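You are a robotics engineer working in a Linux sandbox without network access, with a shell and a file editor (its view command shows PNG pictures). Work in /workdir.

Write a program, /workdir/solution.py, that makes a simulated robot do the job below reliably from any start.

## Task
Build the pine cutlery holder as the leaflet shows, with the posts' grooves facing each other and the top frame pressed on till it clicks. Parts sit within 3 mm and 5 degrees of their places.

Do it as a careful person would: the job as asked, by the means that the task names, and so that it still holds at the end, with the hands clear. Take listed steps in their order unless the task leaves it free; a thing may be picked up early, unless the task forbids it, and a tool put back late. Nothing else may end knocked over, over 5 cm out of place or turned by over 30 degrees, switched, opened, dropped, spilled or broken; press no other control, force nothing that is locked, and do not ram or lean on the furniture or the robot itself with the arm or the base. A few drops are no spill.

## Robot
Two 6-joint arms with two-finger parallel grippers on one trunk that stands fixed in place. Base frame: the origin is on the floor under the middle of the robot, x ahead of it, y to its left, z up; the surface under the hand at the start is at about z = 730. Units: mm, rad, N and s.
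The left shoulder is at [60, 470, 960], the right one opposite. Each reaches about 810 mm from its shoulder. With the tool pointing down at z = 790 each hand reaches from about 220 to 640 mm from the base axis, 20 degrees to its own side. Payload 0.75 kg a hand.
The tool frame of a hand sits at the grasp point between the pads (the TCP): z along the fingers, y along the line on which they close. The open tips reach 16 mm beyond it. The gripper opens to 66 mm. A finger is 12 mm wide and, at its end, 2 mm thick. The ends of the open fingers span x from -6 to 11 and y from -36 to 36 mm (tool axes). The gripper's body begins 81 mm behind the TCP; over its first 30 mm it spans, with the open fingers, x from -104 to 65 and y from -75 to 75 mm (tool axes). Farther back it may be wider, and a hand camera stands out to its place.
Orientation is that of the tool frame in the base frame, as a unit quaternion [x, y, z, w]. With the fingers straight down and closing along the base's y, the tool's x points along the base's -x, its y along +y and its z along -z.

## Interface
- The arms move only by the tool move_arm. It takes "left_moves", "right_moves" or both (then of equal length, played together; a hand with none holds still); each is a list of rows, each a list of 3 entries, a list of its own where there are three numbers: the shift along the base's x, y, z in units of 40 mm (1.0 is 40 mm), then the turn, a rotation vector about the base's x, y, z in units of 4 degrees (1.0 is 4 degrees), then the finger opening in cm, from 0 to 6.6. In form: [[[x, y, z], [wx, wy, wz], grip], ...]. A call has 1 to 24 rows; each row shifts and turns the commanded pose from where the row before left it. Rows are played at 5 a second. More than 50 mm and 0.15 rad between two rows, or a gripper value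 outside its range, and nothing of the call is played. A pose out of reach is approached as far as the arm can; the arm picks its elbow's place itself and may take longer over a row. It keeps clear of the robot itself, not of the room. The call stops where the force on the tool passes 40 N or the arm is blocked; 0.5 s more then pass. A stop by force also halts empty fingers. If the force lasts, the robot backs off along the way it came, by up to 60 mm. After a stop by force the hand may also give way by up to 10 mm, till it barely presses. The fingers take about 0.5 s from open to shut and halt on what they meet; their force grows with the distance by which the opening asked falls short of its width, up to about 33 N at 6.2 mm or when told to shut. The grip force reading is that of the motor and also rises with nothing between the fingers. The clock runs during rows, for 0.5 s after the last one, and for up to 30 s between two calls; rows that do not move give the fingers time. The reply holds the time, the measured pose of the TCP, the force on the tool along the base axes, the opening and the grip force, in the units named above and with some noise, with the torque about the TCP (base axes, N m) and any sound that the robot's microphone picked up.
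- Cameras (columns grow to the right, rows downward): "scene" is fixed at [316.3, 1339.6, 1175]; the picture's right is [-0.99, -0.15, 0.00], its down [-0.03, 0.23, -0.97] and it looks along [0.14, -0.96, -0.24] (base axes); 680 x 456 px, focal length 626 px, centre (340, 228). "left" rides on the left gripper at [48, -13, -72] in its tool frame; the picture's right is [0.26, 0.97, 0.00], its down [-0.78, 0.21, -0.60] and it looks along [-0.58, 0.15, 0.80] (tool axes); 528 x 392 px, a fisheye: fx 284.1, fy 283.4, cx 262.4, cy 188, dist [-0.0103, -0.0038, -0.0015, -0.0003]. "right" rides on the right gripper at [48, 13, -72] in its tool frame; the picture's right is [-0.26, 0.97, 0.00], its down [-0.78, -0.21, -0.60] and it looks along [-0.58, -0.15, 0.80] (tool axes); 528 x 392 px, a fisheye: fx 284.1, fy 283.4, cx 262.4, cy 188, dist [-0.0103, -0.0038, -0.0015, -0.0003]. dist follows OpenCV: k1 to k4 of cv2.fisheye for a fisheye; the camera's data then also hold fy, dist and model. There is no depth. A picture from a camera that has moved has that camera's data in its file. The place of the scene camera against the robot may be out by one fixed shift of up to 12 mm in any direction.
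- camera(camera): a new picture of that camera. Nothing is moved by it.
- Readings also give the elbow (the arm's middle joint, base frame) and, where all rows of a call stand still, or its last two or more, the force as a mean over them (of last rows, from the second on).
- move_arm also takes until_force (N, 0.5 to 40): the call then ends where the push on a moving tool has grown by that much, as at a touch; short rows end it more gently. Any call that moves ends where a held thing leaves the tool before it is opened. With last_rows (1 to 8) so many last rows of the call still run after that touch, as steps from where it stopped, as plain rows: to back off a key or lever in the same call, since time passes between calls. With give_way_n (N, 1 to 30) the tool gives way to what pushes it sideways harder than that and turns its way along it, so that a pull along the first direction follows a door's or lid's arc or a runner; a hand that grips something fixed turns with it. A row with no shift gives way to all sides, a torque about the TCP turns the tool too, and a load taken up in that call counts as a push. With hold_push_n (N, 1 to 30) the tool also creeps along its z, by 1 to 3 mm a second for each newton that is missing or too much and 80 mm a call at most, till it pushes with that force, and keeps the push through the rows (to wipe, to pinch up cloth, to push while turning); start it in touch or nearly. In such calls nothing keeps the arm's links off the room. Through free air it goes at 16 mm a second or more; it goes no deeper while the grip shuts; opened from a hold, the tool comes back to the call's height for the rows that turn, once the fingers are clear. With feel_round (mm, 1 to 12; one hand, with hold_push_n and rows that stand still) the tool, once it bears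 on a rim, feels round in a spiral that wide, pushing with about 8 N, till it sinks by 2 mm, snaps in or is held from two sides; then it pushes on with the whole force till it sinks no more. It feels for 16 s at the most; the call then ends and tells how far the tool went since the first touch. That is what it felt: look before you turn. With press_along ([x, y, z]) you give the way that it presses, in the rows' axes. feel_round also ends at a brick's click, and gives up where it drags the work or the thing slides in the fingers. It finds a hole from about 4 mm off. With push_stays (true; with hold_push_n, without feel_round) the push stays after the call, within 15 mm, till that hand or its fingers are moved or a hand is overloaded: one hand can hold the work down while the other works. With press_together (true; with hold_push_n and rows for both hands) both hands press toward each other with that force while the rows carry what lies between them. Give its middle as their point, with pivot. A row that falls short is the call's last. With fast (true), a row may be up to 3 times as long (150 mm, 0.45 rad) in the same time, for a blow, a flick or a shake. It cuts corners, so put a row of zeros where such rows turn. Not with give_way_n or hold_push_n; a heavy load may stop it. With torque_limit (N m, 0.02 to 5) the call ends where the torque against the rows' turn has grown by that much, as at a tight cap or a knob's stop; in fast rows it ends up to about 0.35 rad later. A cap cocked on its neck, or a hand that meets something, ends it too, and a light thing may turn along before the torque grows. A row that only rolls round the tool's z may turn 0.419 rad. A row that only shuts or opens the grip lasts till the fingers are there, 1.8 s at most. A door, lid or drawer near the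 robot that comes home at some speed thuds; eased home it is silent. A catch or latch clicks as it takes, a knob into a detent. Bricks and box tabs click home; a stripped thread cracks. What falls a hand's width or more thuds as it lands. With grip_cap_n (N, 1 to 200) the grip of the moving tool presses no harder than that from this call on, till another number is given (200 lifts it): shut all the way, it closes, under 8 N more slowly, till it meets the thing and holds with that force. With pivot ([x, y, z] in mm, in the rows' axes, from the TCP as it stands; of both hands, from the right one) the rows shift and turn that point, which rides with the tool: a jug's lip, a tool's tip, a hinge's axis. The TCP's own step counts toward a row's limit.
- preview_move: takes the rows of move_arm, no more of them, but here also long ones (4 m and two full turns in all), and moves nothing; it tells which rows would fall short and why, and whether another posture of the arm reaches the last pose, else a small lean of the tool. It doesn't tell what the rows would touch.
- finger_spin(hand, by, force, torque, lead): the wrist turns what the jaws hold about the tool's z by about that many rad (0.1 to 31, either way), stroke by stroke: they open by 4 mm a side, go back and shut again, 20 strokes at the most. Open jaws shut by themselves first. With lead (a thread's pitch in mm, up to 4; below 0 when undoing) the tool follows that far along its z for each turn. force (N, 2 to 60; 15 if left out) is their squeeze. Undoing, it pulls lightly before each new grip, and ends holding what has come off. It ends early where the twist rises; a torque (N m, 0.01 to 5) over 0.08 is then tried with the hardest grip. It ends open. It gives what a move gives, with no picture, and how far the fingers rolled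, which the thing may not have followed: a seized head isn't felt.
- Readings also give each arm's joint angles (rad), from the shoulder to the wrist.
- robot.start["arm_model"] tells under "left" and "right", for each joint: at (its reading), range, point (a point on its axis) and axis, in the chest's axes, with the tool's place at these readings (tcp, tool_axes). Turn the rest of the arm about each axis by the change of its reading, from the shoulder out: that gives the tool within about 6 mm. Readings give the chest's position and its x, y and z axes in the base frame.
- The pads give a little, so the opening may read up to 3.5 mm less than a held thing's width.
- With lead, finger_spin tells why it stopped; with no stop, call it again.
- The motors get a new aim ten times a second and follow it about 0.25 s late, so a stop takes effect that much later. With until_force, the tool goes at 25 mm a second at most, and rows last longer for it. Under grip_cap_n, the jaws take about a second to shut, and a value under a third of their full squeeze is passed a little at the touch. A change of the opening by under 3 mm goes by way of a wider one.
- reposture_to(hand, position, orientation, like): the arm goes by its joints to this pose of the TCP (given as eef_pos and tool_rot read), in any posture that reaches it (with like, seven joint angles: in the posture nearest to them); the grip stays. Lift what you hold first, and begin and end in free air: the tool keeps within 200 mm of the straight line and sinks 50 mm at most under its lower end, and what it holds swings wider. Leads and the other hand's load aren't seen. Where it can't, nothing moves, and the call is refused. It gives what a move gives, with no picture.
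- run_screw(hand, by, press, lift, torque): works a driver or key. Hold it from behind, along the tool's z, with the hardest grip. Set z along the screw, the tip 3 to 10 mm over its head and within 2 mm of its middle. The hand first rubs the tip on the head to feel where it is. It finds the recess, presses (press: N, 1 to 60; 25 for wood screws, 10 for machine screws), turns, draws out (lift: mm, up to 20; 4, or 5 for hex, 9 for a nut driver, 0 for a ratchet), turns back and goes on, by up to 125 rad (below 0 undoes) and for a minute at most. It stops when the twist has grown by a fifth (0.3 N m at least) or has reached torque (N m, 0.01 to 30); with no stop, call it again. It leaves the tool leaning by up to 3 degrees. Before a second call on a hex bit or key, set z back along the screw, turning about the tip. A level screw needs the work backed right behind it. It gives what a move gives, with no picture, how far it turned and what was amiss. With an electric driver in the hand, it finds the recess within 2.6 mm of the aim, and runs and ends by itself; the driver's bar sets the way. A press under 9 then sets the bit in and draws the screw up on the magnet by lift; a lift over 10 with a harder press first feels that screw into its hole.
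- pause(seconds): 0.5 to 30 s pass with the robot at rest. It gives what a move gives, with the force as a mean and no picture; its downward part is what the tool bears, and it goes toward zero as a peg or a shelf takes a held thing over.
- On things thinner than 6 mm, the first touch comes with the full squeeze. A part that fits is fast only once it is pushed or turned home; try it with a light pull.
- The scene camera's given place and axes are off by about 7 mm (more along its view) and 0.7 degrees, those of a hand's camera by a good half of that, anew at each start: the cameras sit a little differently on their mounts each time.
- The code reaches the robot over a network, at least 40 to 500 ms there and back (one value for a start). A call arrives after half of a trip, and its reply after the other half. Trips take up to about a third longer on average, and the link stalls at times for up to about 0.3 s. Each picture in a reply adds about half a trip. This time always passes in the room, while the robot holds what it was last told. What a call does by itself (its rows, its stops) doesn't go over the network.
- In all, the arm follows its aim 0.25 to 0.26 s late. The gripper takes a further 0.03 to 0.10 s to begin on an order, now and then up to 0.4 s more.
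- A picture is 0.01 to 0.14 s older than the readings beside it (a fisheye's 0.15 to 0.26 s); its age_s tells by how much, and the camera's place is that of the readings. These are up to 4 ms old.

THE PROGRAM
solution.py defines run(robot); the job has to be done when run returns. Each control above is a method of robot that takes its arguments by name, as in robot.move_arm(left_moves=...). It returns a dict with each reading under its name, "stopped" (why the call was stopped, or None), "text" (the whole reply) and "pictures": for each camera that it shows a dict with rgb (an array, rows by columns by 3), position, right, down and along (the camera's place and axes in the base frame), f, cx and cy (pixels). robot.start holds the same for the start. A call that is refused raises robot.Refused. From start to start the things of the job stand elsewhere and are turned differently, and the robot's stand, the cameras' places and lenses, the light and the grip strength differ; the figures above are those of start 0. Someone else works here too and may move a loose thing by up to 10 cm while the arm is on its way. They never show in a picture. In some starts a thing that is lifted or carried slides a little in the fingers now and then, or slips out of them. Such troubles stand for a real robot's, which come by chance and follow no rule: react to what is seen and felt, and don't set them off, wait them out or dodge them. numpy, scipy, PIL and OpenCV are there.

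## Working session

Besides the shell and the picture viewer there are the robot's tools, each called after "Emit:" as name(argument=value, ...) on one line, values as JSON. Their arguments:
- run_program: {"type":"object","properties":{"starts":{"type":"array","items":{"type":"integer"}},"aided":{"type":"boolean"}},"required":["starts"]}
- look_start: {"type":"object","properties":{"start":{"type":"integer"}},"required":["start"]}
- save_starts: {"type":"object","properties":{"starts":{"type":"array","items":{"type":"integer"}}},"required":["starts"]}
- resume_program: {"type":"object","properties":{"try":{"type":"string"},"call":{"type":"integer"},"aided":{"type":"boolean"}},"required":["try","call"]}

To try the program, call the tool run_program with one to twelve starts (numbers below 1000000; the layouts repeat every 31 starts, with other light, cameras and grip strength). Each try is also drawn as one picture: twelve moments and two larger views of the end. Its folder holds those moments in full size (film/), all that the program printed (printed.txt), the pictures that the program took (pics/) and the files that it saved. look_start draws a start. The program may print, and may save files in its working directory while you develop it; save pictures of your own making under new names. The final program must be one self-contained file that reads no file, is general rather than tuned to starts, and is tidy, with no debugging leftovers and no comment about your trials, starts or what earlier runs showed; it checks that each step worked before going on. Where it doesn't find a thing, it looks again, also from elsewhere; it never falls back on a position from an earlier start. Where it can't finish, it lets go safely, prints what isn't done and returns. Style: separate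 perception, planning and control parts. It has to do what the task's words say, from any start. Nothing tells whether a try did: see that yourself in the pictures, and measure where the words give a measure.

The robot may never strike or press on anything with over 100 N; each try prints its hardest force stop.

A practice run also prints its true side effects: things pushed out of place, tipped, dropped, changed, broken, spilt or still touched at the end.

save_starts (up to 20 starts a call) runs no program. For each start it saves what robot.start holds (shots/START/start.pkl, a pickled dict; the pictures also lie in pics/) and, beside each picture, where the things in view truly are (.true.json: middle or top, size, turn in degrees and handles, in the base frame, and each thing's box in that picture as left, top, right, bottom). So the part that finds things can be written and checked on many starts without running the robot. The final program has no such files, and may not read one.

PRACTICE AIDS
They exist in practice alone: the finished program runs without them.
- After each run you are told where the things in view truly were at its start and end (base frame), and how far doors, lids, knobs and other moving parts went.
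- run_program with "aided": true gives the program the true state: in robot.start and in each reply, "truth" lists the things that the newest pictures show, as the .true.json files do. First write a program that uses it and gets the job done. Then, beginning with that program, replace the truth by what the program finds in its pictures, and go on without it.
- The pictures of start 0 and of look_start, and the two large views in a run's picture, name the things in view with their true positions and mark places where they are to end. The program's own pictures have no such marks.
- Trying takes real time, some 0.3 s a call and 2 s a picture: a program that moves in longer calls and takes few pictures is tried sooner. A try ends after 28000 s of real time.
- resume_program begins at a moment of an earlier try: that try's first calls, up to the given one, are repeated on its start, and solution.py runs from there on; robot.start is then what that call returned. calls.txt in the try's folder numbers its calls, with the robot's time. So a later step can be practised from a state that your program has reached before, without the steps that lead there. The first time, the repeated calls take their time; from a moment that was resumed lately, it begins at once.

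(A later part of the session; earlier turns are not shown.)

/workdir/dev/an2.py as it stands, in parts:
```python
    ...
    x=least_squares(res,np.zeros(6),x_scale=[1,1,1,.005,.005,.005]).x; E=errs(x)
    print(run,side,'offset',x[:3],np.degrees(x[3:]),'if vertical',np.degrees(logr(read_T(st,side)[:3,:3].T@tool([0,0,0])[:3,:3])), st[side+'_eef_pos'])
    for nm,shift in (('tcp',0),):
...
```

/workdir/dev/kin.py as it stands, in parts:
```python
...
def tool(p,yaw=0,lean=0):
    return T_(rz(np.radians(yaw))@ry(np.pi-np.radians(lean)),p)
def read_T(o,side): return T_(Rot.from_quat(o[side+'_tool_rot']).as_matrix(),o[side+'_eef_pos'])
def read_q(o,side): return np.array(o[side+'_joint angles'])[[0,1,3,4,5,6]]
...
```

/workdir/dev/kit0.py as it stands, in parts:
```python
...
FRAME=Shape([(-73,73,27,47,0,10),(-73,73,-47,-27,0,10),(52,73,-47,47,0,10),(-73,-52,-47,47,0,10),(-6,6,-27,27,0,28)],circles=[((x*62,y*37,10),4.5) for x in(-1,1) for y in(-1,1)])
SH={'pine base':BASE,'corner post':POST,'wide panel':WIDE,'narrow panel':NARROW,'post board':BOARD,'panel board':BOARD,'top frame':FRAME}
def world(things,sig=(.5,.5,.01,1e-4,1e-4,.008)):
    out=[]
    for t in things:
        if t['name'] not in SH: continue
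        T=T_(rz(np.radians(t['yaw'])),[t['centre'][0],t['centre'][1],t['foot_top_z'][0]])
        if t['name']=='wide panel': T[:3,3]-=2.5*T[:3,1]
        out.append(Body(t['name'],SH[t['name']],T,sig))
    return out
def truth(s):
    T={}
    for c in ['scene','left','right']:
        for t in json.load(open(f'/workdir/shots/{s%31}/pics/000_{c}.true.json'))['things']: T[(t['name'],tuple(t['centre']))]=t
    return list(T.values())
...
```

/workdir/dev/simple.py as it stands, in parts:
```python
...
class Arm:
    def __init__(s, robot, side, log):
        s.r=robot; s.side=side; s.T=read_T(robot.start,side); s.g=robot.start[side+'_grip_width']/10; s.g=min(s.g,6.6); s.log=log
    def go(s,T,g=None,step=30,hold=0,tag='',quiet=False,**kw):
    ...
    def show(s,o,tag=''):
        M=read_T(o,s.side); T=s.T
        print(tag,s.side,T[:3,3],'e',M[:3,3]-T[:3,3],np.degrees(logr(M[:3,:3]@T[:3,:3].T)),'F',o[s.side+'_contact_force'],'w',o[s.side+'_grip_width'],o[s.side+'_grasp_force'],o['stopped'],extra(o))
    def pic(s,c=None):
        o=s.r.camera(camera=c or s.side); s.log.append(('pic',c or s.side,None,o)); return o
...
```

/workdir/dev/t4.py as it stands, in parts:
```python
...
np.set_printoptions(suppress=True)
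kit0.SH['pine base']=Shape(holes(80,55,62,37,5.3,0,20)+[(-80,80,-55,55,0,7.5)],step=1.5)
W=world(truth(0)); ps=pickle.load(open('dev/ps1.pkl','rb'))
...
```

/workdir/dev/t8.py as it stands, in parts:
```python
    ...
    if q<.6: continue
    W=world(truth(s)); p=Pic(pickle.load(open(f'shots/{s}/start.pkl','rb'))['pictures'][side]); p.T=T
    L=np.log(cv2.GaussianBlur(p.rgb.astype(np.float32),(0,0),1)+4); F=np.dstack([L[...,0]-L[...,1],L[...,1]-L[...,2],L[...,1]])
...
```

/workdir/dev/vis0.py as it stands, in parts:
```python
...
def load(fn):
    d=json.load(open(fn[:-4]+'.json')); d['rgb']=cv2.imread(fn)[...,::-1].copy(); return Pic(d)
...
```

View /workdir/view/a.png

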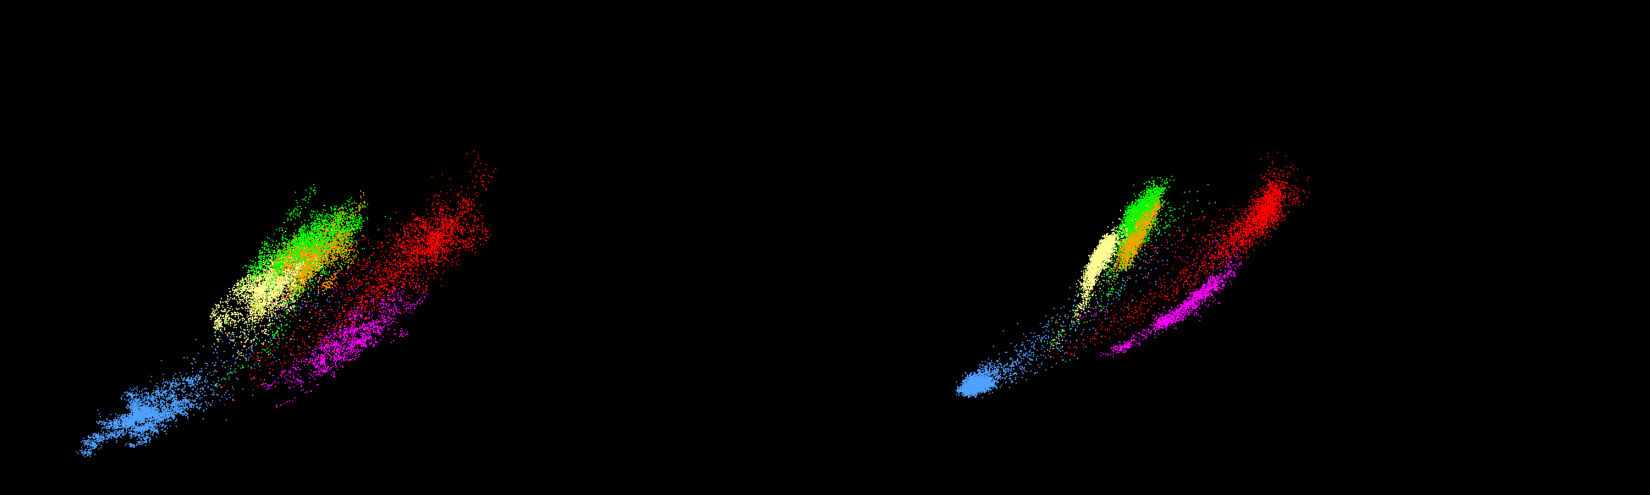

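```bash
cd /workdir; cat runs/004_start0/pics/002_left.json; mkdir -p dev/src; cat > dev/src/a_geometry.py <<'E'
"""Builds the pine cutlery holder: four posts, two wide panels, three narrow panels, the top frame.

Parts of this file: geometry, the kit's shapes, perception, planning, control, and the job itself.
Units are mm, rad and N; poses are 4 x 4 matrices in the robot's base frame unless said otherwise.
"""
import itertools

import cv2
import numpy as np
from scipy.spatial.transform import Rotation

# ======================================================================================
# Geometry
# ======================================================================================

SIDES = ('left', 'right')
OTHER = {'left': 'right', 'right': 'left'}
SIGN = {'left': 1, 'right': -1}
X, Y, Z = np.eye(3)
DEG = np.pi / 180


def turn(vector):
    return Rotation.from_rotvec(vector).as_matrix()


def turn_vector(matrix):
    return Rotation.from_matrix(matrix).as_rotvec()


def about_y(angle):
    c, s = np.cos(angle), np.sin(angle)
    return np.array([[c, 0, s], [0, 1, 0], [-s, 0, c]])


def about_z(angle):
    c, s = np.cos(angle), np.sin(angle)
    return np.array([[c, -s, 0], [s, c, 0], [0, 0, 1]])


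def pose(position=(0, 0, 0), rotation=np.eye(3)):
    result = np.eye(4)
    result[:3, :3], result[:3, 3] = rotation, position
    return result


def upright(x, y, z, yaw=0.0):
    return pose((x, y, z), about_z(yaw))


def nudge(step):
    """The pose (or poses) made of a shift and a rotation vector."""
    step = np.asarray(step, float)
    result = np.tile(np.eye(4), step.shape[:-1] + (1, 1))
    result[..., :3, :3], result[..., :3, 3] = turn(step[..., 3:]), step[..., :3]
    return result


def invert(frame):
    return pose(-frame[:3, :3].T @ frame[:3, 3], frame[:3, :3].T)


def carry(frame, points):
    return points @ np.swapaxes(frame[..., :3, :3], -1, -2) + (frame[:, None, :3, 3] if frame.ndim == 3 else frame[:3, 3])


def raised(frame, height):
    return pose(Z * height) @ frame


def yaw_of(frame):
    return np.arctan2(frame[1, 0], frame[0, 0])


def tilt_of(frame):
    return np.arccos(np.clip(frame[2, 2], -1, 1))


def wrap(angle, period=2 * np.pi):
    return (angle + period / 2) % period - period / 2


def blend(first, second, share):
    """The pose that lies that share of the straight way from the first to the second."""
    rotation = turn(share * turn_vector(second[:3, :3] @ first[:3, :3].T)) @ first[:3, :3]
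    return pose(first[:3, 3] + share * (second[:3, 3] - first[:3, 3]), rotation)


def twists_of(frame):
    """How shifts along and turns about a frame's axes move the space: columns of (velocity at 0, spin)."""
    axes = frame[:3, :3]
    return np.block([[axes, np.cross(frame[:3, 3], axes.T).T], [np.zeros((3, 3)), axes]])


def hand_pose(position, heading=0.0, lean=0.0):
    """Fingers down, closing across the heading, their tips leaning forward along it."""
    return pose(position, about_z(heading) @ about_y(np.pi - lean))


SHOULDER = {side: np.array([60.0, 470.0 * SIGN[side], 960.0]) for side in SIDES}
UPPER_ARM, FOREARM, HAND = np.array([60.0, 0.0, 300.0]), 300.0, 200.0


def arm_chain(side, joints):
    """The tool's pose, and each joint's axis and a point on it."""
    s = -SIGN[side]
    upper = about_z(s * joints[0]) @ about_y(joints[1])
    elbow = SHOULDER[side] + upper @ UPPER_ARM
    fore = upper @ about_y(joints[2])
    wrist = elbow + FOREARM * fore[:, 2]
    hand = fore @ about_z(s * joints[3]) @ about_y(joints[4])
    axes = np.array([s * Z, upper[:, 1], upper[:, 1], s * fore[:, 2], hand[:, 1], s * hand[:, 2]])
    points = np.array([SHOULDER[side], SHOULDER[side], elbow, wrist, wrist, wrist])
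    return pose(wrist + HAND * hand[:, 2], hand @ about_z(s * joints[5])), axes, points


def tool_at(side, joints):
    return arm_chain(side, joints)[0]


def joints_for(side, tool):
    """The joint angles, elbow up, that put the tool there; None where it is out of reach."""
    s = -SIGN[side]
    wrist = tool[:3, 3] - HAND * tool[:3, 2] - SHOULDER[side]
    out, upper, crook = np.hypot(*wrist[:2]), np.linalg.norm(UPPER_ARM), np.arctan2(UPPER_ARM[0], UPPER_ARM[2])
    cosine = (wrist @ wrist - upper ** 2 - FOREARM ** 2) / (2 * upper * FOREARM)
    if abs(cosine) > 1:
        return None
    waist, bend = np.arctan2(wrist[1], wrist[0]), np.arccos(cosine)
    shoulder = np.arctan2(out, wrist[2]) - np.arctan2(FOREARM * np.sin(bend), upper + FOREARM * cosine) - crook
    rest = (about_z(waist) @ about_y(shoulder + bend + crook)).T @ tool[:3, :3]
    return np.array([s * waist, shoulder, bend + crook, s * np.arctan2(rest[1, 2], rest[0, 2]),
                     np.arccos(np.clip(rest[2, 2], -1, 1)), s * np.arctan2(rest[2, 1], -rest[2, 0])])


def camera_mount(side):
    """The hand camera's nominal pose in the tool frame (x right, y down, z along its view)."""
    s = SIGN[side]
    axes = np.array([[.2567 * s, .9665, 0], [-.775, .2058 * s, -.5975], [-.5775, .1533 * s, .8018]]).T
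    return pose((48.5, -12.7 * s, -73.0), turn(turn_vector(axes)))


E
cat > dev/src/b_kit.py <<'E'
# ======================================================================================
# The kit's and the gripper's shapes
# ======================================================================================

PINE, WALNUT, GREY, RACK = 1, 2, 3, 4
TABLE_Z, BOARD_THICKNESS, BASE_THICKNESS = 730.0, 8.0, 20.0
HOLE_X, HOLE_Y = 62.0, 37.0
TENON, POST_TOP, DOWEL_TOP, PANEL_HEIGHT = 13.0, 101.0, 109.0, 87.5


class Shape:
    """A rigid thing made of boxes (x0, x1, y0, y1, z0, z1, material), as the cameras see it.

    Its edges are sampled as points with directions, grouped in short runs; its faces as spots with
    a material. Round holes add rings of edge; blanks are boxes that hide things but show no edges.
    """

    def __init__(self, boxes, step=2.0, rings=(), blanks=()):
        self.low, self.high = self.corners(boxes)
        self.materials = np.array([box[6] for box in boxes])
        lines = self.straight_edges(step) + [self.ring(*ring) for ring in rings]
        self.points = np.concatenate([points for points, _ in lines])
        self.directions = np.concatenate([directions for _, directions in lines])
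        self.line = np.concatenate([np.full(len(points), k) for k, (points, _) in enumerate(lines)])
        bits = np.concatenate([np.arange(len(points)) // (4 if np.ptp(directions, axis=0).max() == 0 else 2)
                               for points, directions in lines])
        self.run = np.unique(self.line * 1000 + bits, return_inverse=True)[1]
        self.spots, self.spot_materials = self.face_spots(4 * step)
        self.low, self.high = self.corners(list(boxes) + list(blanks))

    @staticmethod
    def corners(boxes):
        spans = np.array([box[:6] for box in boxes], float).reshape(-1, 3, 2)
        return spans.min(2), spans.max(2)

    def material_at(self, points):
        inside = ((points[:, None] > self.low) & (points[:, None] < self.high)).all(2)
        return (inside * self.materials).max(1)

    def straight_edges(self, step):
        """The pieces of the boxes' edges along which the surface folds or changes its material."""
        lines = []
        for a, along in enumerate(np.eye(3)):
            first, second = np.roll(along, 1), np.roll(along, 2)
            places = {(u, v) for low, high in zip(self.low, self.high)
                      for u in (low @ first, high @ first) for v in (low @ second, high @ second)}
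            stations = np.arange(self.low[:, a].min() + .513 * step, self.high[:, a].max() - .3 * step, step)
            for u, v in sorted(places):
                points = u * first + v * second + stations[:, None] * along
                around = np.array([self.material_at(points + .05 * (i * first + j * second))
                                   for i in (-1, 1) for j in (-1, 1)])
                solid = (around > 0).sum(0)
                shows = (solid % 2 == 1) | ((solid == 2) & (2 * around.max(0) != around.sum(0)))
                if shows.sum() > 1:
                    lines.append((points[shows], np.tile(along, (shows.sum(), 1))))
        return lines

    @staticmethod
    def ring(centre, radius):
        angles = np.arange(20) * np.pi / 10
        outward = np.c_[np.cos(angles), np.sin(angles), 0 * angles]
        return np.array(centre) + radius * outward, np.cross(Z, outward)

    def face_spots(self, step):
        spots, materials = [], []
        for low, high, material in zip(self.low, self.high, self.materials):
            counts = np.maximum(1, np.round((high - low) / step)).astype(int)
            grids = [low[a] + (np.arange(counts[a]) + .5) / counts[a] * (high[a] - low[a]) for a in range(3)]
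            for a, face in [(a, face) for a in range(3) for face in (low[a] - .02, high[a] + .02)]:
                points = np.array(list(itertools.product(*[[face] if b == a else grids[b] for b in range(3)])))
                points = points[(self.material_at(points) == 0) & (points[:, 2] > 0)]
                spots.append(points)
                materials.append(np.full(len(points), material))
        return np.concatenate(spots), np.concatenate(materials)

    def hides(self, eye, points):
        """Which points (in this shape's frame) it hides from the eye."""
        rays = points - eye
        rays[np.abs(rays) < 1e-9] = 1e-9
        first, second = (self.low + .08 - eye) / rays[:, None], (self.high - .08 - eye) / rays[:, None]
        enter, leave = np.minimum(first, second).max(2), np.maximum(first, second).min(2)
        return ((enter < leave) & (enter < 1) & (leave > 0)).any(1)

    def distance(self, points):
        """How far the points (in this shape's frame) are from it."""
        gaps = np.maximum(0, np.maximum(self.low - points[:, None], points[:, None] - self.high))
        return np.sqrt((gaps ** 2).sum(2).min(1))


def holed_base(half=5.7):
    x0, x1, y0, y1 = HOLE_X - half, HOLE_X + half, HOLE_Y - half, HOLE_Y + half
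    slabs = [(-80, 80, -y0, y0), (-80, 80, y1, 55), (-80, 80, -55, -y1)]
    slabs += [(u, v, s * y0, s * y1) for s in (-1, 1) for u, v in ((-80, -x1), (-x0, x0), (x1, 80))]
    return [slab + (0, BASE_THICKNESS, PINE) for slab in slabs] + [(-80, 80, -55, 55, 0, 6, PINE)]


BASE = Shape(holed_base())
# A post's grooves open to its own +x and +y.
POST = Shape([box + (TENON, POST_TOP, WALNUT) for box in
              ((-9, 3.9, -9, 3.9), (3.9, 9, -9, -3.5), (-9, -3.5, 3.9, 9), (3.5, 9, 3.5, 9))]
             + [(-5, 5, -5, 5, 0, TENON, PINE)], step=1.5, blanks=[(-4, 4, -4, 4, POST_TOP, DOWEL_TOP)])
# A wide panel's ribs stand out to its own +y.
WIDE_PANEL = Shape([(-57.5, 57.5, -3, 3, 0, PANEL_HEIGHT, PINE)]
                   + [(s * 3.5, s * 8.3, 3, 8, 0, 77.5, WALNUT) for s in (-1, 1)])
NARROW_PANEL = Shape([(-32.5, 32.5, -3, 3, 0, PANEL_HEIGHT, PINE)])
FRAME = Shape([box + (0, 10, WALNUT) for s in (-1, 1) for box in ((-73, 73, s * 27, s * 47), (s * 53, s * 73, -27, 27))]
              + [(-6, 6, -27, 27, 0, 28, WALNUT)],
              rings=[((i * HOLE_X, j * HOLE_Y, 10), 4.0) for i in (-1, 1) for j in (-1, 1)])

# How the kit comes packed: each part's shape and its (x, y, yaw) on its board.
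POST_RACK = [(POST, x, -85, yaw * DEG) for x, yaw in ((-100, 90), (-34, 0), (32, -90), (98, 90))] \
    + [(WIDE_PANEL, 0, y, np.pi) for y in (0, 85)]
PANEL_RACK = [(NARROW_PANEL, -75, y, 0) for y in (-85, 0, 85)]


def board_with(rack):
    holders = []
    for shape, x, y, _ in rack:
        half_x, half_y, top = {POST: (13, 13, 21), WIDE_PANEL: (50, 10, 26), NARROW_PANEL: (39, 10, 26)}[shape]
        holders.append((x - half_x, x + half_x, y - half_y, y + half_y, BOARD_THICKNESS, top))
    shape = Shape([(-145, 145, -135, 135, 0, BOARD_THICKNESS, GREY)], step=4.0, blanks=holders)
    free = shape.distance(shape.spots + 4 * Z) > 3
    shape.spots, shape.spot_materials = shape.spots[free], shape.spot_materials[free]
    return shape


POST_BOARD, PANEL_BOARD = board_with(POST_RACK), board_with(PANEL_RACK)

# A finger in the tool frame, with y counted outward from its pad: convex pieces, and the straight
# edges that its own hand's camera sees against the background.
FINGER_PIECES = [
    np.array([(-2, 0, 17), (7.5, 0, 17), (7.5, 2, 17), (-2, 2, 17), (-11, 0, -55), (-11, 22, -48), (22, 0, -40), (22, 22, -38)]),
    np.array(list(itertools.product((18, 30), (0, 24), (-38, -62)))),
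    np.array(list(itertools.product((-11, 28), (0, 24), (-55, -81))))]
FINGER_EDGES = [((-2, 0, 17), (-11, 0, -55)), ((7.5, 0, 17), (-2, 0, 17)), ((7.5, 1.5, 17), (22, 22, -38))]
# The rest of the gripper: its body with the bracket, and the camera.
HAND_PIECES = [np.array(list(itertools.product((-45, 45), (-75, 75), (-81, -111)))),
               np.array(list(itertools.product((-125, -45), (-35, 35), (-81, -135)))),
               np.array(list(itertools.product((-35, 35), (-35, 35), (-111, -230)))),
               np.array(list(itertools.product((35, 70), (-32, 32), (-66, -111))))]


def gripper_pieces(opening):
    fingers = [(piece + Y * opening / 2) * (1, s, 1) for piece in FINGER_PIECES for s in (-1, 1)]
    return fingers, HAND_PIECES


def between_corners(piece, count):
    """Points on the lines between all corners of a convex piece."""
    first, second = np.triu_indices(len(piece), 1)
    shares = np.linspace(0, 1, count)[:, None, None]
    return (piece[first] * shares + piece[second] * (1 - shares)).reshape(-1, 3)


E
cat > dev/src/c_perception.py <<'E'
# ======================================================================================
# Perception
# ======================================================================================


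def read_joints(reply, side):
    return joints_for(side, pose(reply[side + '_eef_pos'], Rotation.from_quat(reply[side + '_tool_rot']).as_matrix()))


class Picture:
    """One picture of a hand's camera, with the arms' readings at that moment."""

    def __init__(self, reply, side, white=None):
        data = reply['pictures'][side]
        self.side, self.rgb = side, data['rgb']
        self.focal, self.centre = np.array([data['f'], data['fy']]), np.array([data['cx'], data['cy']])
        self.distortion = data['dist']
        self.joints = {s: read_joints(reply, s) for s in SIDES}
        self.opening = {s: reply[s + '_grip_width'] for s in SIDES}
        self.smooth = cv2.GaussianBlur(self.rgb.astype(np.float32), (0, 0), .6)
        self.white = self.table_colour() if white is None else white
        self.clear = np.ones(self.rgb.shape[:2], bool)
        self.cues = {}

    def chroma(self):
        light = np.log(cv2.GaussianBlur(self.smooth, (0, 0), .8) + 4)
        return np.dstack([light[..., 0] - light[..., 1], light[..., 1] - light[..., 2]])

    def table_colour(self):
        """The chroma of the bright yellowish table top, against which the camera's colour cast is taken out."""
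        chroma, green = self.chroma(), self.smooth[..., 1]
        yellowish = chroma[..., 1] > .18
        return np.median(chroma[yellowish & (green >= np.percentile(green[yellowish], 50))], axis=0) \
            if yellowish.mean() > .05 else None

    def project(self, points):
        """Pixels of points in the camera's frame."""
        off_axis = np.hypot(points[..., 0], points[..., 1]) + 1e-9
        angle = np.arctan2(off_axis, points[..., 2])
        square, k = np.minimum(angle * angle, 2), self.distortion
        radius = angle * (1 + square * (k[0] + square * (k[1] + square * (k[2] + square * k[3]))))
        return points[..., :2] * (radius / off_axis)[..., None] * self.focal + self.centre

    def cells(self, pixels):
        height, width = self.clear.shape
        return np.clip(pixels[..., 1] + .5, 0, height - 1).astype(int), np.clip(pixels[..., 0] + .5, 0, width - 1).astype(int)

    def mask_out(self, pieces):
        """Marks what is not worth looking at: the picture's rim, and convex pieces (in the camera's frame)."""
        covered = np.zeros(self.clear.shape, np.uint8)
        for piece in pieces:
            points = between_corners(piece, 7)
            points = points[points[:, 2] > .2 * np.linalg.norm(points, axis=1)]
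            if len(points) > 2:
                cv2.fillConvexPoly(covered, cv2.convexHull(self.project(points).round().astype(np.int32)), 1)
        covered[[0, -1]] = covered[:, [0, -1]] = 1
        rows, columns = np.indices(covered.shape)
        covered[np.hypot(columns - self.centre[0], rows - self.centre[1]) > 290] = 1
        self.clear, self.cues = cv2.dilate(covered, np.ones((7, 7))) == 0, {}

    def cue_maps(self, blur):
        """Per pixel: how strongly and which way an edge runs (2 maps), and how like each material it is (-1 to 1)."""
        if 0 not in self.cues:
            light = np.log(self.smooth + 12)
            gx, gy = cv2.Sobel(light, -1, 1, 0) / 8, cv2.Sobel(light, -1, 0, 1) / 8
            energy = (gx * gx + gy * gy).sum(2) + .035 ** 2
            chroma = self.chroma() - (self.white if self.white is not None else (.07, .32))
            yellow = chroma[..., 1]
            red = chroma[..., 0] - .24 * yellow
            ramp = lambda value, width: np.clip(value / width, -1, 1)
            pine = np.minimum.reduce([ramp(red - .018, .015), ramp(.1 - red, .03), ramp(yellow + .08, .05)])
            grey = np.minimum(ramp(-.05 - red, .025), ramp(-.18 - yellow, .06))
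            maps = [(gy * gy - gx * gx).sum(2) / energy, -2 * (gx * gy).sum(2) / energy,
                    pine, ramp(red - .1, .03), grey]
            self.cues[0] = (np.dstack(maps) * self.clear[..., None]).astype(np.float32)
        if blur not in self.cues:
            self.cues[blur] = cv2.GaussianBlur(self.cues[0], (0, 0), blur, borderType=cv2.BORDER_CONSTANT)
            self.cues[blur][..., :2] *= np.sqrt(blur)
        return self.cues[blur]

    def likeness(self, marks, frames, blur):
        """How well the picture bears out the marks, for each of the frames that carry them into the camera's."""
        points, directions, spots, materials = marks
        maps, frames = self.cue_maps(blur), frames.astype(np.float32)
        pixels = self.project(carry(frames, points))
        run = self.project(carry(frames, points + directions)) - pixels
        u, v, edge = run[..., 0], run[..., 1], maps[self.cells(pixels)]
        along = (edge[..., 0] * (u * u - v * v) + edge[..., 1] * 2 * u * v) / (u * u + v * v + .05)
        return along.mean(1) + .5 * maps[self.cells(self.project(carry(frames, spots))) + (1 + materials,)].mean(1)

    def find_edges(self, points, directions, runs, reach):
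        """For each run of points (in the camera's frame), how far across it the picture's edge lies.

        Returns each run's first index, its middle, the pixels that it moves across itself for each mm
        along the camera's axes, the edge's offset in pixels, and how plain that edge is (0 to 1).
        """
        pixels = self.project(points)
        along = self.project(points + .1 * directions) - pixels
        length = np.linalg.norm(along, axis=1)
        along /= length[:, None] + 1e-9
        across = along[:, ::-1] * (-1, 1)
        gains = np.stack([((self.project(points + .05 * axis) - pixels) * across).sum(1) / .05 for axis in np.eye(3)], 1)
        stations = np.arange(-reach - 1.5, reach + 1.6, .5)
        profile = 0
        for shift in (-.7, .7):
            grid = (pixels + shift * along)[:, None] + stations[:, None] * across[:, None]
            profile += cv2.remap(self.smooth, grid.astype(np.float32), None, cv2.INTER_CUBIC, borderMode=cv2.BORDER_REPLICATE) / 2
        first = np.flatnonzero(np.r_[True, np.diff(runs) != 0])
        count = np.diff(np.r_[first, len(runs)])
        mean = lambda values: (np.add.reduceat(values, first).T / count).T
        profile = np.maximum(mean(profile), 1)
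        slope = np.linalg.norm(profile[:, 2:] - profile[:, :-2], axis=2)
        stations = stations[2:-2]
        peaks = (slope[:, 1:-1] >= slope[:, 2:]) & (slope[:, 1:-1] > slope[:, :-2])
        merit = peaks * np.minimum(slope[:, 1:-1], 12) * np.exp(-.5 * (stations / (.6 * reach)) ** 2)
        best, rows = merit.argmax(1), np.arange(len(first))
        before, top, after = (slope[rows, best + k] for k in range(3))
        offset = stations[best] + .25 * (before - after) / np.minimum(before - 2 * top + after, -1e-6)
        # The lens blurs light, not pixel values, so an edge seems to lie a little way into its dark side.
        sides = [profile[rows, np.clip(best + 2 + k, 0, profile.shape[1] - 1)].sum(1) for k in (-3, 3)]
        offset += GLARE * (sides[1] - sides[0]) / (sides[1] + sides[0])
        plain = (merit.max(1) > 0) * np.clip((top - 2) / 6, 0, 1) * np.minimum(mean(length) * count * 4, 1)
        return first, mean(points), mean(gains), offset, plain


GLARE = 0.0


class Body:
    """Something with a pose: in the room (no parent), on another body, or on a hand (parent 'left' or 'right')."""

    def __init__(self, name, shape, slot):
        self.name, self.shape, self.slot = name, shape, slice(slot, slot + 6)
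        self.parent, self.local, self.known = None, np.eye(4), False

    def root(self):
        return self.parent.root() if isinstance(self.parent, Body) else self


def spread(shift, height, tilt, yaw):
    """Standard deviations of a pose in its own frame, from mm and degrees."""
    return np.array([shift, shift, height, tilt * DEG, tilt * DEG, yaw * DEG])


class Scene:
    """Where everything is, kept by a Kalman filter that is fed with the edges in the hands' pictures.

    Besides the bodies' poses it keeps what the arms' readings miss: an offset for each joint, which
    drifts as the arm moves, and the way each camera sits on its hand.
    """

    def __init__(self, joints):
        self.joints, self.joints_seen = dict(joints), dict(joints)
        self.offsets = {side: np.zeros(6) for side in SIDES}
        self.offset_slot = {side: slice(6 * k, 6 * k + 6) for k, side in enumerate(SIDES)}
        self.covariance = np.diag(np.tile([.01, .012, .015, .04, .04, .05], 2) ** 2)
        self.nodes, self.random = [], np.random.default_rng(0)
        self.cameras = {side: self.add(side + ' camera', None) for side in SIDES}
        for side, camera in self.cameras.items():
            self.put(camera, side, camera_mount(side), spread(2, 3, .6, .6))

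    # ---- bookkeeping

    def add(self, name, shape):
        self.nodes.append(Body(name, shape, len(self.covariance)))
        self.covariance = np.pad(self.covariance, (0, 6))
        self.loosen(self.nodes[-1], np.ones(6))
        return self.nodes[-1]

    def put(self, body, parent, local, deviations):
        body.parent, body.local, body.known = parent, local, True
        self.covariance[body.slot] = self.covariance[:, body.slot] = 0
        self.loosen(body, deviations)

    def loosen(self, body, deviations):
        self.covariance[body.slot, body.slot] += np.diag(np.square(deviations) + 1e-10)

    def hand_over(self, body, parent, deviations):
        self.put(body, parent, invert(self.pose(parent)) @ self.pose(body), deviations)

    def bodies(self):
        return [body for body in self.nodes if body.shape and body.known and body.root().known]

    def family(self, head):
        return [body for body in self.bodies() if body is head or body.parent is head]

    def save(self):
        return dict(self.offsets), [(node.parent, node.local, node.known) for node in self.nodes], self.covariance.copy()

    def restore(self, saved, step=None):
        """Goes back to saved poses, or to those moved by a step of the filter's state."""
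        step = np.zeros(len(self.covariance)) if step is None else step
        self.offsets = {side: saved[0][side] + step[self.offset_slot[side]] for side in SIDES}
        for node, (parent, local, known) in zip(self.nodes, saved[1]):
            node.parent, node.local, node.known = parent, local @ nudge(step[node.slot]), known
        self.covariance = saved[2].copy()

    def pose(self, node, joints=None):
        """The true pose of a body or of a hand's tool."""
        if node is None:
            return np.eye(4)
        if node in SIDES:
            return tool_at(node, (joints or self.joints)[node] + self.offsets[node])
        return self.pose(node.parent, joints) @ node.local

    def twists(self, node, joints):
        """How each entry of the filter's state moves a body or a tool."""
        if isinstance(node, Body):
            result = self.twists(node.parent, joints)
            result[:, node.slot] = twists_of(self.pose(node, joints))
            return result
        result = np.zeros((6, len(self.covariance)))
        if node:
            _, axes, points = arm_chain(node, joints[node] + self.offsets[node])
            result[:, self.offset_slot[node]] = np.c_[np.cross(points, axes), axes].T
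        return result

    def sighting(self, picture, body):
        """A body's pose in a picture's camera frame, and how the filter's state moves it there."""
        camera = self.cameras[picture.side]
        to_camera = invert(self.pose(camera, picture.joints))
        motion = twists_of(to_camera) @ (self.twists(body, picture.joints) - self.twists(camera, picture.joints))
        return to_camera @ self.pose(body, picture.joints), motion

    # ---- what a picture should show

    def take_in(self, picture):
        """Lets the joints' offsets drift by the way the arms have come, and masks the grippers."""
        for side in SIDES:
            travel = np.linalg.norm(picture.joints[side] - self.joints_seen[side])
            slot = self.offset_slot[side]
            self.covariance[slot, slot] += np.diag(np.square([.001, .002, .002, .003, .003, .003]) * (travel + .02))
        self.joints_seen = dict(picture.joints)
        self.mask(picture)

    def mask(self, picture):
        side, other = picture.side, OTHER[picture.side]
        own = [carry(invert(self.cameras[side].local), piece) for piece in gripper_pieces(picture.opening[side])[0]]
        to_camera = invert(self.pose(self.cameras[side], picture.joints)) @ self.pose(other, picture.joints)
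        picture.mask_out(own + [carry(to_camera, piece) for piece in sum(gripper_pieces(picture.opening[other]), [])])

    def in_sight(self, picture, body, points):
        """The indices of those points on a body that the picture should show."""
        eye = self.pose(self.cameras[picture.side], picture.joints)
        points = carry(self.pose(body, picture.joints), points)
        index = np.flatnonzero(picture.clear[picture.cells(picture.project(carry(invert(eye), points)))])
        for other in self.bodies():
            if len(index):
                to_other = invert(self.pose(other, picture.joints))
                index = index[~other.shape.hides(carry(to_other, eye[:3, 3]), carry(to_other, points[index]))]
        return index

    def marks(self, picture, bodies, frame, count=250, only_in_sight=True):
        """A sample of the bodies' edges and spots in the given frame, for Picture.likeness."""
        columns = [], [], [], []
        for body in bodies:
            shape, place = body.shape, invert(frame) @ self.pose(body, picture.joints)
            edges, spots = ((self.in_sight(picture, body, points) if only_in_sight else np.flatnonzero(points[:, 2] > 6.5))
                            for points in (shape.points, shape.spots))
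            values = (carry(place, shape.points[edges]), shape.directions[edges] @ place[:3, :3].T,
                      carry(place, shape.spots[spots]), shape.spot_materials[spots])
            for column, value in zip(columns, values):
                column.append(value)
        points, directions, spots, materials = (np.concatenate(column) for column in columns)
        if min(len(points), len(spots)) < 8:
            return None
        some, few = self.random.permutation(len(points))[:count], self.random.permutation(len(spots))[:count]
        return points[some].astype(np.float32), directions[some].astype(np.float32), spots[few].astype(np.float32), materials[few]

    # ---- fitting

    def rough_step(self, picture, bodies, step, covariance):
        """Where bodies that move as one may be too far off for the edge fit, searches the picture for them.

        The search keeps to what the covariance allows. Returns the step and covariance that result.
        """
        eye = self.pose(self.cameras[picture.side], picture.joints)
        marks = self.marks(picture, bodies, eye)
        if marks is None:
            return step, covariance
        middle = pose(marks[0].mean(0))
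        motion = twists_of(invert(middle)) @ self.sighting(picture, bodies[0])[1]
        doubt = motion @ covariance @ motion.T + 1e-10 * np.eye(6)
        mean, scatter = np.zeros(6), 2 * doubt
        for attempt in range(14):
            trials = self.random.multivariate_normal(mean, scatter, 500 if attempt < 3 else 200, method='cholesky')
            frames = middle @ nudge(trials) @ invert(middle)
            wander = np.linalg.norm(picture.project(carry(frames[:40], marks[0][:40])).std(0), axis=1).mean()
            if wander < (2.0 if attempt == 0 else .8):
                break
            merit = picture.likeness(marks, frames, 6 if wander > 12 else 3 if wander > 4 else 1.5)
            merit -= .004 * (trials @ np.linalg.inv(doubt) * trials).sum(1)
            best = trials[np.argsort(-merit)[:25]]
            mean, scatter = best.mean(0), .8 * np.cov(best.T) + .2 * scatter
        if attempt == 0:
            return step, covariance
        gain = covariance @ motion.T @ np.linalg.inv(doubt)
        return step + gain @ mean, covariance - gain @ (doubt - np.minimum(1, 1) * .98 * 0 - 0) @ gain.T * .98

    def edge_rows(self, picture, body, index, reach):
        """The filter's measurements for some of a body's edge points: Jacobian, offsets, plainness, precision."""
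        shape = body.shape
        frame, motion = self.sighting(picture, body)
        first, middles, gains, offsets, plain = picture.find_edges(
            carry(frame, shape.points[index]), shape.directions[index] @ frame[:3, :3].T, shape.run[index], reach)
        lines = shape.line[index][first]
        variance = (.2 ** 2 + .1 ** 2 * (gains ** 2).sum(1)) * (1 + .4 * np.bincount(lines)[lines])
        return np.c_[gains, np.cross(middles, gains)] @ motion, offsets, plain, 1 / variance

    def finger_rows(self, picture, reach):
        """The same for the edges of the camera's own open fingers, which tell how it sits on the hand."""
        shares = np.linspace(.15, .85, 16)[:, None]
        edges = [(np.array(edge) + Y * picture.opening[picture.side] / 2) * (1, s, 1) for edge in FINGER_EDGES for s in (-1, 1)]
        points = np.concatenate([a + shares * (b - a) for a, b in edges])
        directions = np.repeat([(b - a) / np.linalg.norm(b - a) for a, b in edges], len(shares), axis=0)
        camera = self.cameras[picture.side]
        frame = invert(camera.local)
        _, middles, gains, offsets, plain = picture.find_edges(
            carry(frame, points), directions @ frame[:3, :3].T, np.arange(len(points)) // 2, reach)
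        jacobian = np.zeros((len(offsets), len(self.covariance)))
        jacobian[:, camera.slot] = -np.c_[gains, np.cross(middles, gains)]
        return jacobian, offsets, plain, np.full(len(offsets), 1 / .7 ** 2)

    def settle(self, measure, reaches, step=None):
        """The filter's update, repeated with a shrinking reach while the model closes in on the edges."""
        saved, prior = self.save(), np.linalg.inv(self.covariance)
        step = np.zeros(len(prior)) if step is None else step
        for reach in reaches:
            self.restore(saved, step)
            rows = measure(reach)
            if not rows:
                return
            jacobian, offsets, plain, precision = (np.concatenate(column) for column in zip(*rows))
            wanted = offsets + jacobian @ step
            for width in (.6, .35, .25, .25):
                weights = plain * precision / (1 + ((wanted - jacobian @ step) / (width * reach + .2)) ** 2) ** 2
                information = prior + jacobian.T @ (jacobian * weights[:, None])
                step = np.linalg.solve(information, jacobian.T @ (weights * wanted))
        self.restore(saved, step)
        covariance = np.linalg.inv(information)
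        self.covariance = (covariance + covariance.T) / 2

    def fit(self, pictures, bodies):
        """Brings the estimate in line with what the pictures show of these bodies."""
        saved, step, covariance = self.save(), np.zeros(len(self.covariance)), self.covariance
        roots = sorted({body.root() for body in bodies}, key=lambda root: (np.trace(covariance[root.slot, root.slot]), root.name))
        for root, picture in itertools.product(roots, pictures):
            step, covariance = self.rough_step(picture, [body for body in bodies if body.root() is root], step, covariance)
            self.restore(saved, step)
        shown = [(picture, body, self.in_sight(picture, body, body.shape.points)) for picture in pictures for body in bodies]
        self.restore(saved)
        self.settle(lambda reach: [self.edge_rows(*entry, reach) for entry in shown if len(entry[2]) > 3], (5, 3, 2, 2), step)

    def fit_mount(self, picture):
        self.settle(lambda reach: [self.finger_rows(picture, reach)], (16, 10, 5, 3, 2))
        self.mask(picture)

    def support(self, pictures, body):
        """How many runs of the body's edges are in sight, the share that is found, and how well its colour agrees."""
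        found, tints = [np.zeros(0)], [np.zeros(0)]
        for picture in pictures:
            shape, frame = body.shape, self.sighting(picture, body)[0]
            edges, spots = self.in_sight(picture, body, shape.points), self.in_sight(picture, body, shape.spots)
            if len(edges) > 3:
                _, offsets, plain, _ = self.edge_rows(picture, body, edges, 2)
                found.append((np.abs(offsets) < .9) & (plain > .2))
            cells = picture.cells(picture.project(carry(frame, shape.spots[spots])))
            tints.append(picture.cue_maps(0)[cells + (1 + shape.spot_materials[spots],)] > 0)
        found, tints = np.concatenate(found), np.concatenate(tints)
        return len(found), found.sum() / max(len(found), 1), tints.sum() / max(len(tints), 1)

    def candidates(self, pictures, body, centre, radius, yaws, grid, blur, count=3):
        """The likeliest upright poses of a body, with what stands on it, within a square about a centre."""
        self.put(body, None, pose(), np.ones(6))
        marks = self.marks(pictures[0], self.family(body), pose(), 120, only_in_sight=False)
        steps = np.arange(-radius, radius + 1, grid)
        shifts = np.array(list(itertools.product(steps, steps, [0]))) + centre
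        frames, merits = [], []
        for yaw in yaws:
            batch = np.tile(pose(rotation=about_z(yaw)), (len(shifts), 1, 1))
            batch[:, :3, 3] = shifts
            frames.append(batch)
            merits.append(sum(picture.likeness(marks, invert(self.pose(self.cameras[picture.side], picture.joints)) @ batch, blur)
                              for picture in pictures))
        frames, merits, best = np.concatenate(frames), np.concatenate(merits), []
        for _ in range(count):
            best.append(frames[merits.argmax()])
            alike = np.abs(frames[:, :2, 0] @ best[-1][:2, 0]) > np.cos(20 * DEG)
            merits[alike & (np.linalg.norm(frames[:, :2, 3] - best[-1][:2, 3], axis=1) < 3 * grid)] = -np.inf
        return best

    def locate(self, pictures, body, centre, radius, yaws, grid=8, blur=3):
        """Searches for a body that stands level near the centre. Tells whether the pictures bear it out."""
        saved, outcomes = self.save(), []
        for candidate in self.candidates(pictures, body, centre, radius, yaws, grid, blur):
            self.restore(saved)
            self.put(body, None, candidate, spread(.6 * grid, .3, .1, .5 * (yaws[1] - yaws[0]) / DEG))
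            self.fit(pictures, self.family(body))
            runs, edges, tint = np.array([self.support(pictures, member) for member in self.family(body)]).T
            edges, tint = runs @ edges / max(runs.sum(), 1), runs @ tint / max(runs.sum(), 1)
            outcomes.append((edges + tint if runs.sum() > 40 else 0, self.save()))
            self.last = (runs.sum(), edges, tint)
            if outcomes[-1][0] > 1.55:
                break
        merit, outcome = max(outcomes, key=lambda outcome: outcome[0])
        self.restore(outcome if merit > 1.3 else saved)
        return merit > 1.3


E
sed -i 's/covariance - gain @ (doubt - np.minimum(1, 1) \* .98 \* 0 - 0) @ gain.T \* .98/covariance - .98 * gain @ doubt @ gain.T/' dev/src/c_perception.py
cat > dev/build.py <<'E'
import sys,glob
def source(extra=()):
    return ''.join(open(f).read() for f in sorted(glob.glob('/workdir/dev/src/*.py'))+list(extra))
if __name__=='__main__':
    open('/workdir/solution.py','w').write(source(sys.argv[1:]).rstrip()+'\n')
E
cat > dev/lib.py <<'E'
"""dev: all of src in this namespace, plus drawing and truth helpers"""
import glob as _g, pickle, json, sys, time
for _f in sorted(_g.glob('/workdir/dev/src/*.py')): exec(compile(open(_f).read(),_f,'exec'))
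exec(open('/workdir/dev/tools.py').read())
E
cat > dev/tools.py <<'E'
import pickle, json, time, sys
np.set_printoptions(suppress=True,precision=2,linewidth=200)
def sheet(ims,cols,fn,scale=1.0):
    ims=[cv2.resize(i,None,fx=scale,fy=scale,interpolation=cv2.INTER_AREA if scale<1 else cv2.INTER_CUBIC) for i in ims]
    h=max(i.shape[0] for i in ims);w=max(i.shape[1] for i in ims); rows=(len(ims)+cols-1)//cols
    o=np.zeros((h*rows,w*cols,3),np.uint8)
    for k,i in enumerate(ims): o[k//cols*h:k//cols*h+i.shape[0],k%cols*w:k%cols*w+i.shape[1]]=i
    cv2.imwrite(fn,o[...,::-1])
def draw(scene,pic,sc=1.5,gamma=.7,crop=None,text='',dots=True):
    im=(255*(pic.rgb/255.)**gamma).astype(np.uint8); im[~pic.clear,2]=np.minimum(im[~pic.clear,2].astype(int)+40,255)
    x0,y0,x1,y1=crop or (0,0,im.shape[1],im.shape[0])
    im=cv2.resize(im[y0:y1,x0:x1],None,fx=sc,fy=sc,interpolation=cv2.INTER_CUBIC)
    for b in scene.bodies() if dots else ():
        i=scene.in_sight(pic,b,b.shape.points)
        for u in pic.project(carry(scene.sighting(pic,b)[0],b.shape.points[i])):
            cv2.circle(im,tuple((((u-[x0,y0]+.5)*sc-.5)*16).astype(int)),8,(0,255,0),-1,cv2.LINE_AA,4)
    cv2.putText(im,text,(4,14),0,.5,(255,255,0),1)
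    return im
def truth(s):
    T={}
    for c in ['scene','left','right']:
        for t in json.load(open(f'/workdir/shots/{s%31}/pics/000_{c}.true.json'))['things']: T[(t['name'],tuple(t['centre']))]=t
    return list(T.values())
def shot(s): return pickle.load(open(f'/workdir/shots/{s}/start.pkl','rb'))
def tpose(t):
    T=upright(t['centre'][0],t['centre'][1],t['foot_top_z'][0],t['yaw']*DEG)
    if t['name']=='wide panel': T[:3,3]-=2.5*T[:3,1]
    return T
def six(T): return np.r_[T[:3,3],turn_vector(T[:3,:3])/DEG]
def kit_scene(o):
    S=Scene({s:read_joints(o,s) for s in SIDES}); B={}
    for n,sh,rack in(('post board',POST_BOARD,POST_RACK),('panel board',PANEL_BOARD,PANEL_RACK)):
        B[n]=S.add(n,sh)
        for k,(p,x,y,yaw) in enumerate(rack):
            nm={POST:'post',WIDE_PANEL:'wide',NARROW_PANEL:'narrow'}[p]+str(k); B[nm]=S.add(nm,p)
            S.put(B[nm],B[n],upright(x,y,BOARD_THICKNESS,yaw),spread(.7,.2,.4,.7))
    B['pine base']=S.add('pine base',BASE); B['top frame']=S.add('top frame',FRAME)
    return S,B
E
cat > dev/t9.py <<'E'
from lib import *
import lib
from scipy.optimize import least_squares
# finger lines: alternate mount fits and line fits
pics=[(s,side,Picture(shot(s),side)) for s in range(31) for side in SIDES]
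E=np.array(FINGER_EDGES,float)
for it in range(4):
    lib.FINGER_EDGES[:]=[tuple(map(tuple,e)) for e in E]
    H=np.zeros((18,18)); g=np.zeros(18); M=[]; res=[]
    for s,side,p in pics:
        S=Scene(p.joints); S.fit_mount(p); cam=S.cameras[side]
        d=invert(camera_mount(side))@cam.local; m=np.r_[d[:3,3],turn_vector(d[:3,:3])]
        J,r,pl,pr=S.finger_rows(p,2); Jm=J[:,cam.slot]; G=-Jm[:,:3]@cam.local[:3,:3].T
        Je=np.zeros((len(r),18)); sh=np.linspace(.15,.85,16).reshape(-1,2).mean(1); k=0
        for e in range(3):
            for sg in(-1,1):
                for t in sh:
                    Je[k,6*e:6*e+3]=G[k]*(1,sg,1)*(1-t); Je[k,6*e+3:6*e+6]=G[k]*(1,sg,1)*t; k+=1
        w=pl/(1+(r/.7)**2)**2/.4**2; P0=np.diag(1/spread(2,3,.6,.6)**2)
        A=Jm.T@(Jm*w[:,None])+P0; Bm=Jm.T@(Je*w[:,None]); a=Jm.T@(w*r)-P0@m
        H+=Je.T@(Je*w[:,None])-Bm.T@np.linalg.solve(A,Bm); g+=Je.T@(w*r)-Bm.T@np.linalg.solve(A,a)
        M.append(np.r_[(cam.local[:3,3]-camera_mount(side)[:3,3])*(1,SIGN[side],1),m[3:]/DEG]); res.append((np.abs(r)<.6).mean())
    pri=np.tile([2.,2,2],6); pri[[1,4,7,10]]=.5
    x=np.linalg.solve(H+np.diag(1/pri**2),g); E=E+x.reshape(3,2,3)
    M=np.array(M); print(E.reshape(3,6),'\n mean',M.mean(0),'sd',M.std(0),'inl',np.percentile(res,[0,10,50]))
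print(np.sqrt(np.diag(np.linalg.inv(H+np.diag(1/pri**2)))))
ims=[]
for s,side,p in pics[:4]:
    S=Scene(p.joints); S.fit_mount(p); ims.append(draw(S,p))
sheet(ims,2,'view/a.png')
E
python dev/t9.py
```

```text
{"position": [371.4, 314.6, 1006.2], "right": [-0.2548, 0.967, -0.0077], "down": [0.768, 0.2073, 0.6061], "along": [0.5876, 0.1485, -0.7954], "f": 284.1, "cx": 262.4, "cy": 188.0, "fy": 283.4, "dist": [-0.0103, -0.0038, -0.0015, -0.0003], "model": "fisheye", "age_s": 0.225}[[ -0.89  -0.53  16.86 -14.55   1.42 -54.56]
 [  7.5   -0.51  16.27  -1.99  -0.75  15.78]
 [  9.14  -1.05  16.49  20.67  24.39 -37.45]] 
 mean [ 0.81  1.36 -0.32 -0.41 -0.08  0.16] sd [1.99 1.29 3.6  0.5  0.86 0.94] inl [0.46 0.54 0.67]
[[  0.03  -0.99  16.48 -17.76   2.87 -53.31]
 [  7.73  -0.95  15.05  -1.74  -1.2   14.4 ]
 [  9.68  -1.61  16.35  20.8   22.73 -38.21]] 
 mean [ 0.71  1.56  0.48 -0.36 -0.02  0.16] sd [1.93 1.37 3.38 0.32 0.89 0.81] inl [0.5  0.59 0.77]
[[  0.83  -1.39  15.93 -19.5    3.6  -52.22]
 [  7.9   -1.25  14.32  -1.59  -1.45  13.66]
 [  9.69  -1.21  16.54  21.35  21.02 -38.84]] 
 mean [ 0.36  1.03  0.2  -0.23  0.01  0.18] sd [2.   1.34 3.48 0.32 0.5  0.83] inl [0.46 0.62 0.85]
[[  1.35  -1.66  15.46 -20.23   3.9  -51.66]
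 [  7.95  -1.36  13.89  -1.53  -1.54  13.19]
 [  9.83  -1.66  16.39  21.8   19.85 -39.19]] 
 mean [ 0.02  0.78  0.2  -0.01  0.01  0.14] sd [1.95 1.36 3.43 0.28 0.32 0.74] inl [0.52 0.63 0.89]
[0.71 0.25 1.88 0.72 0.27 1.89 1.99 0.22 0.64 1.99 0.21 0.64 0.52 0.9  1.83 0.55 1.03 1.84]
```

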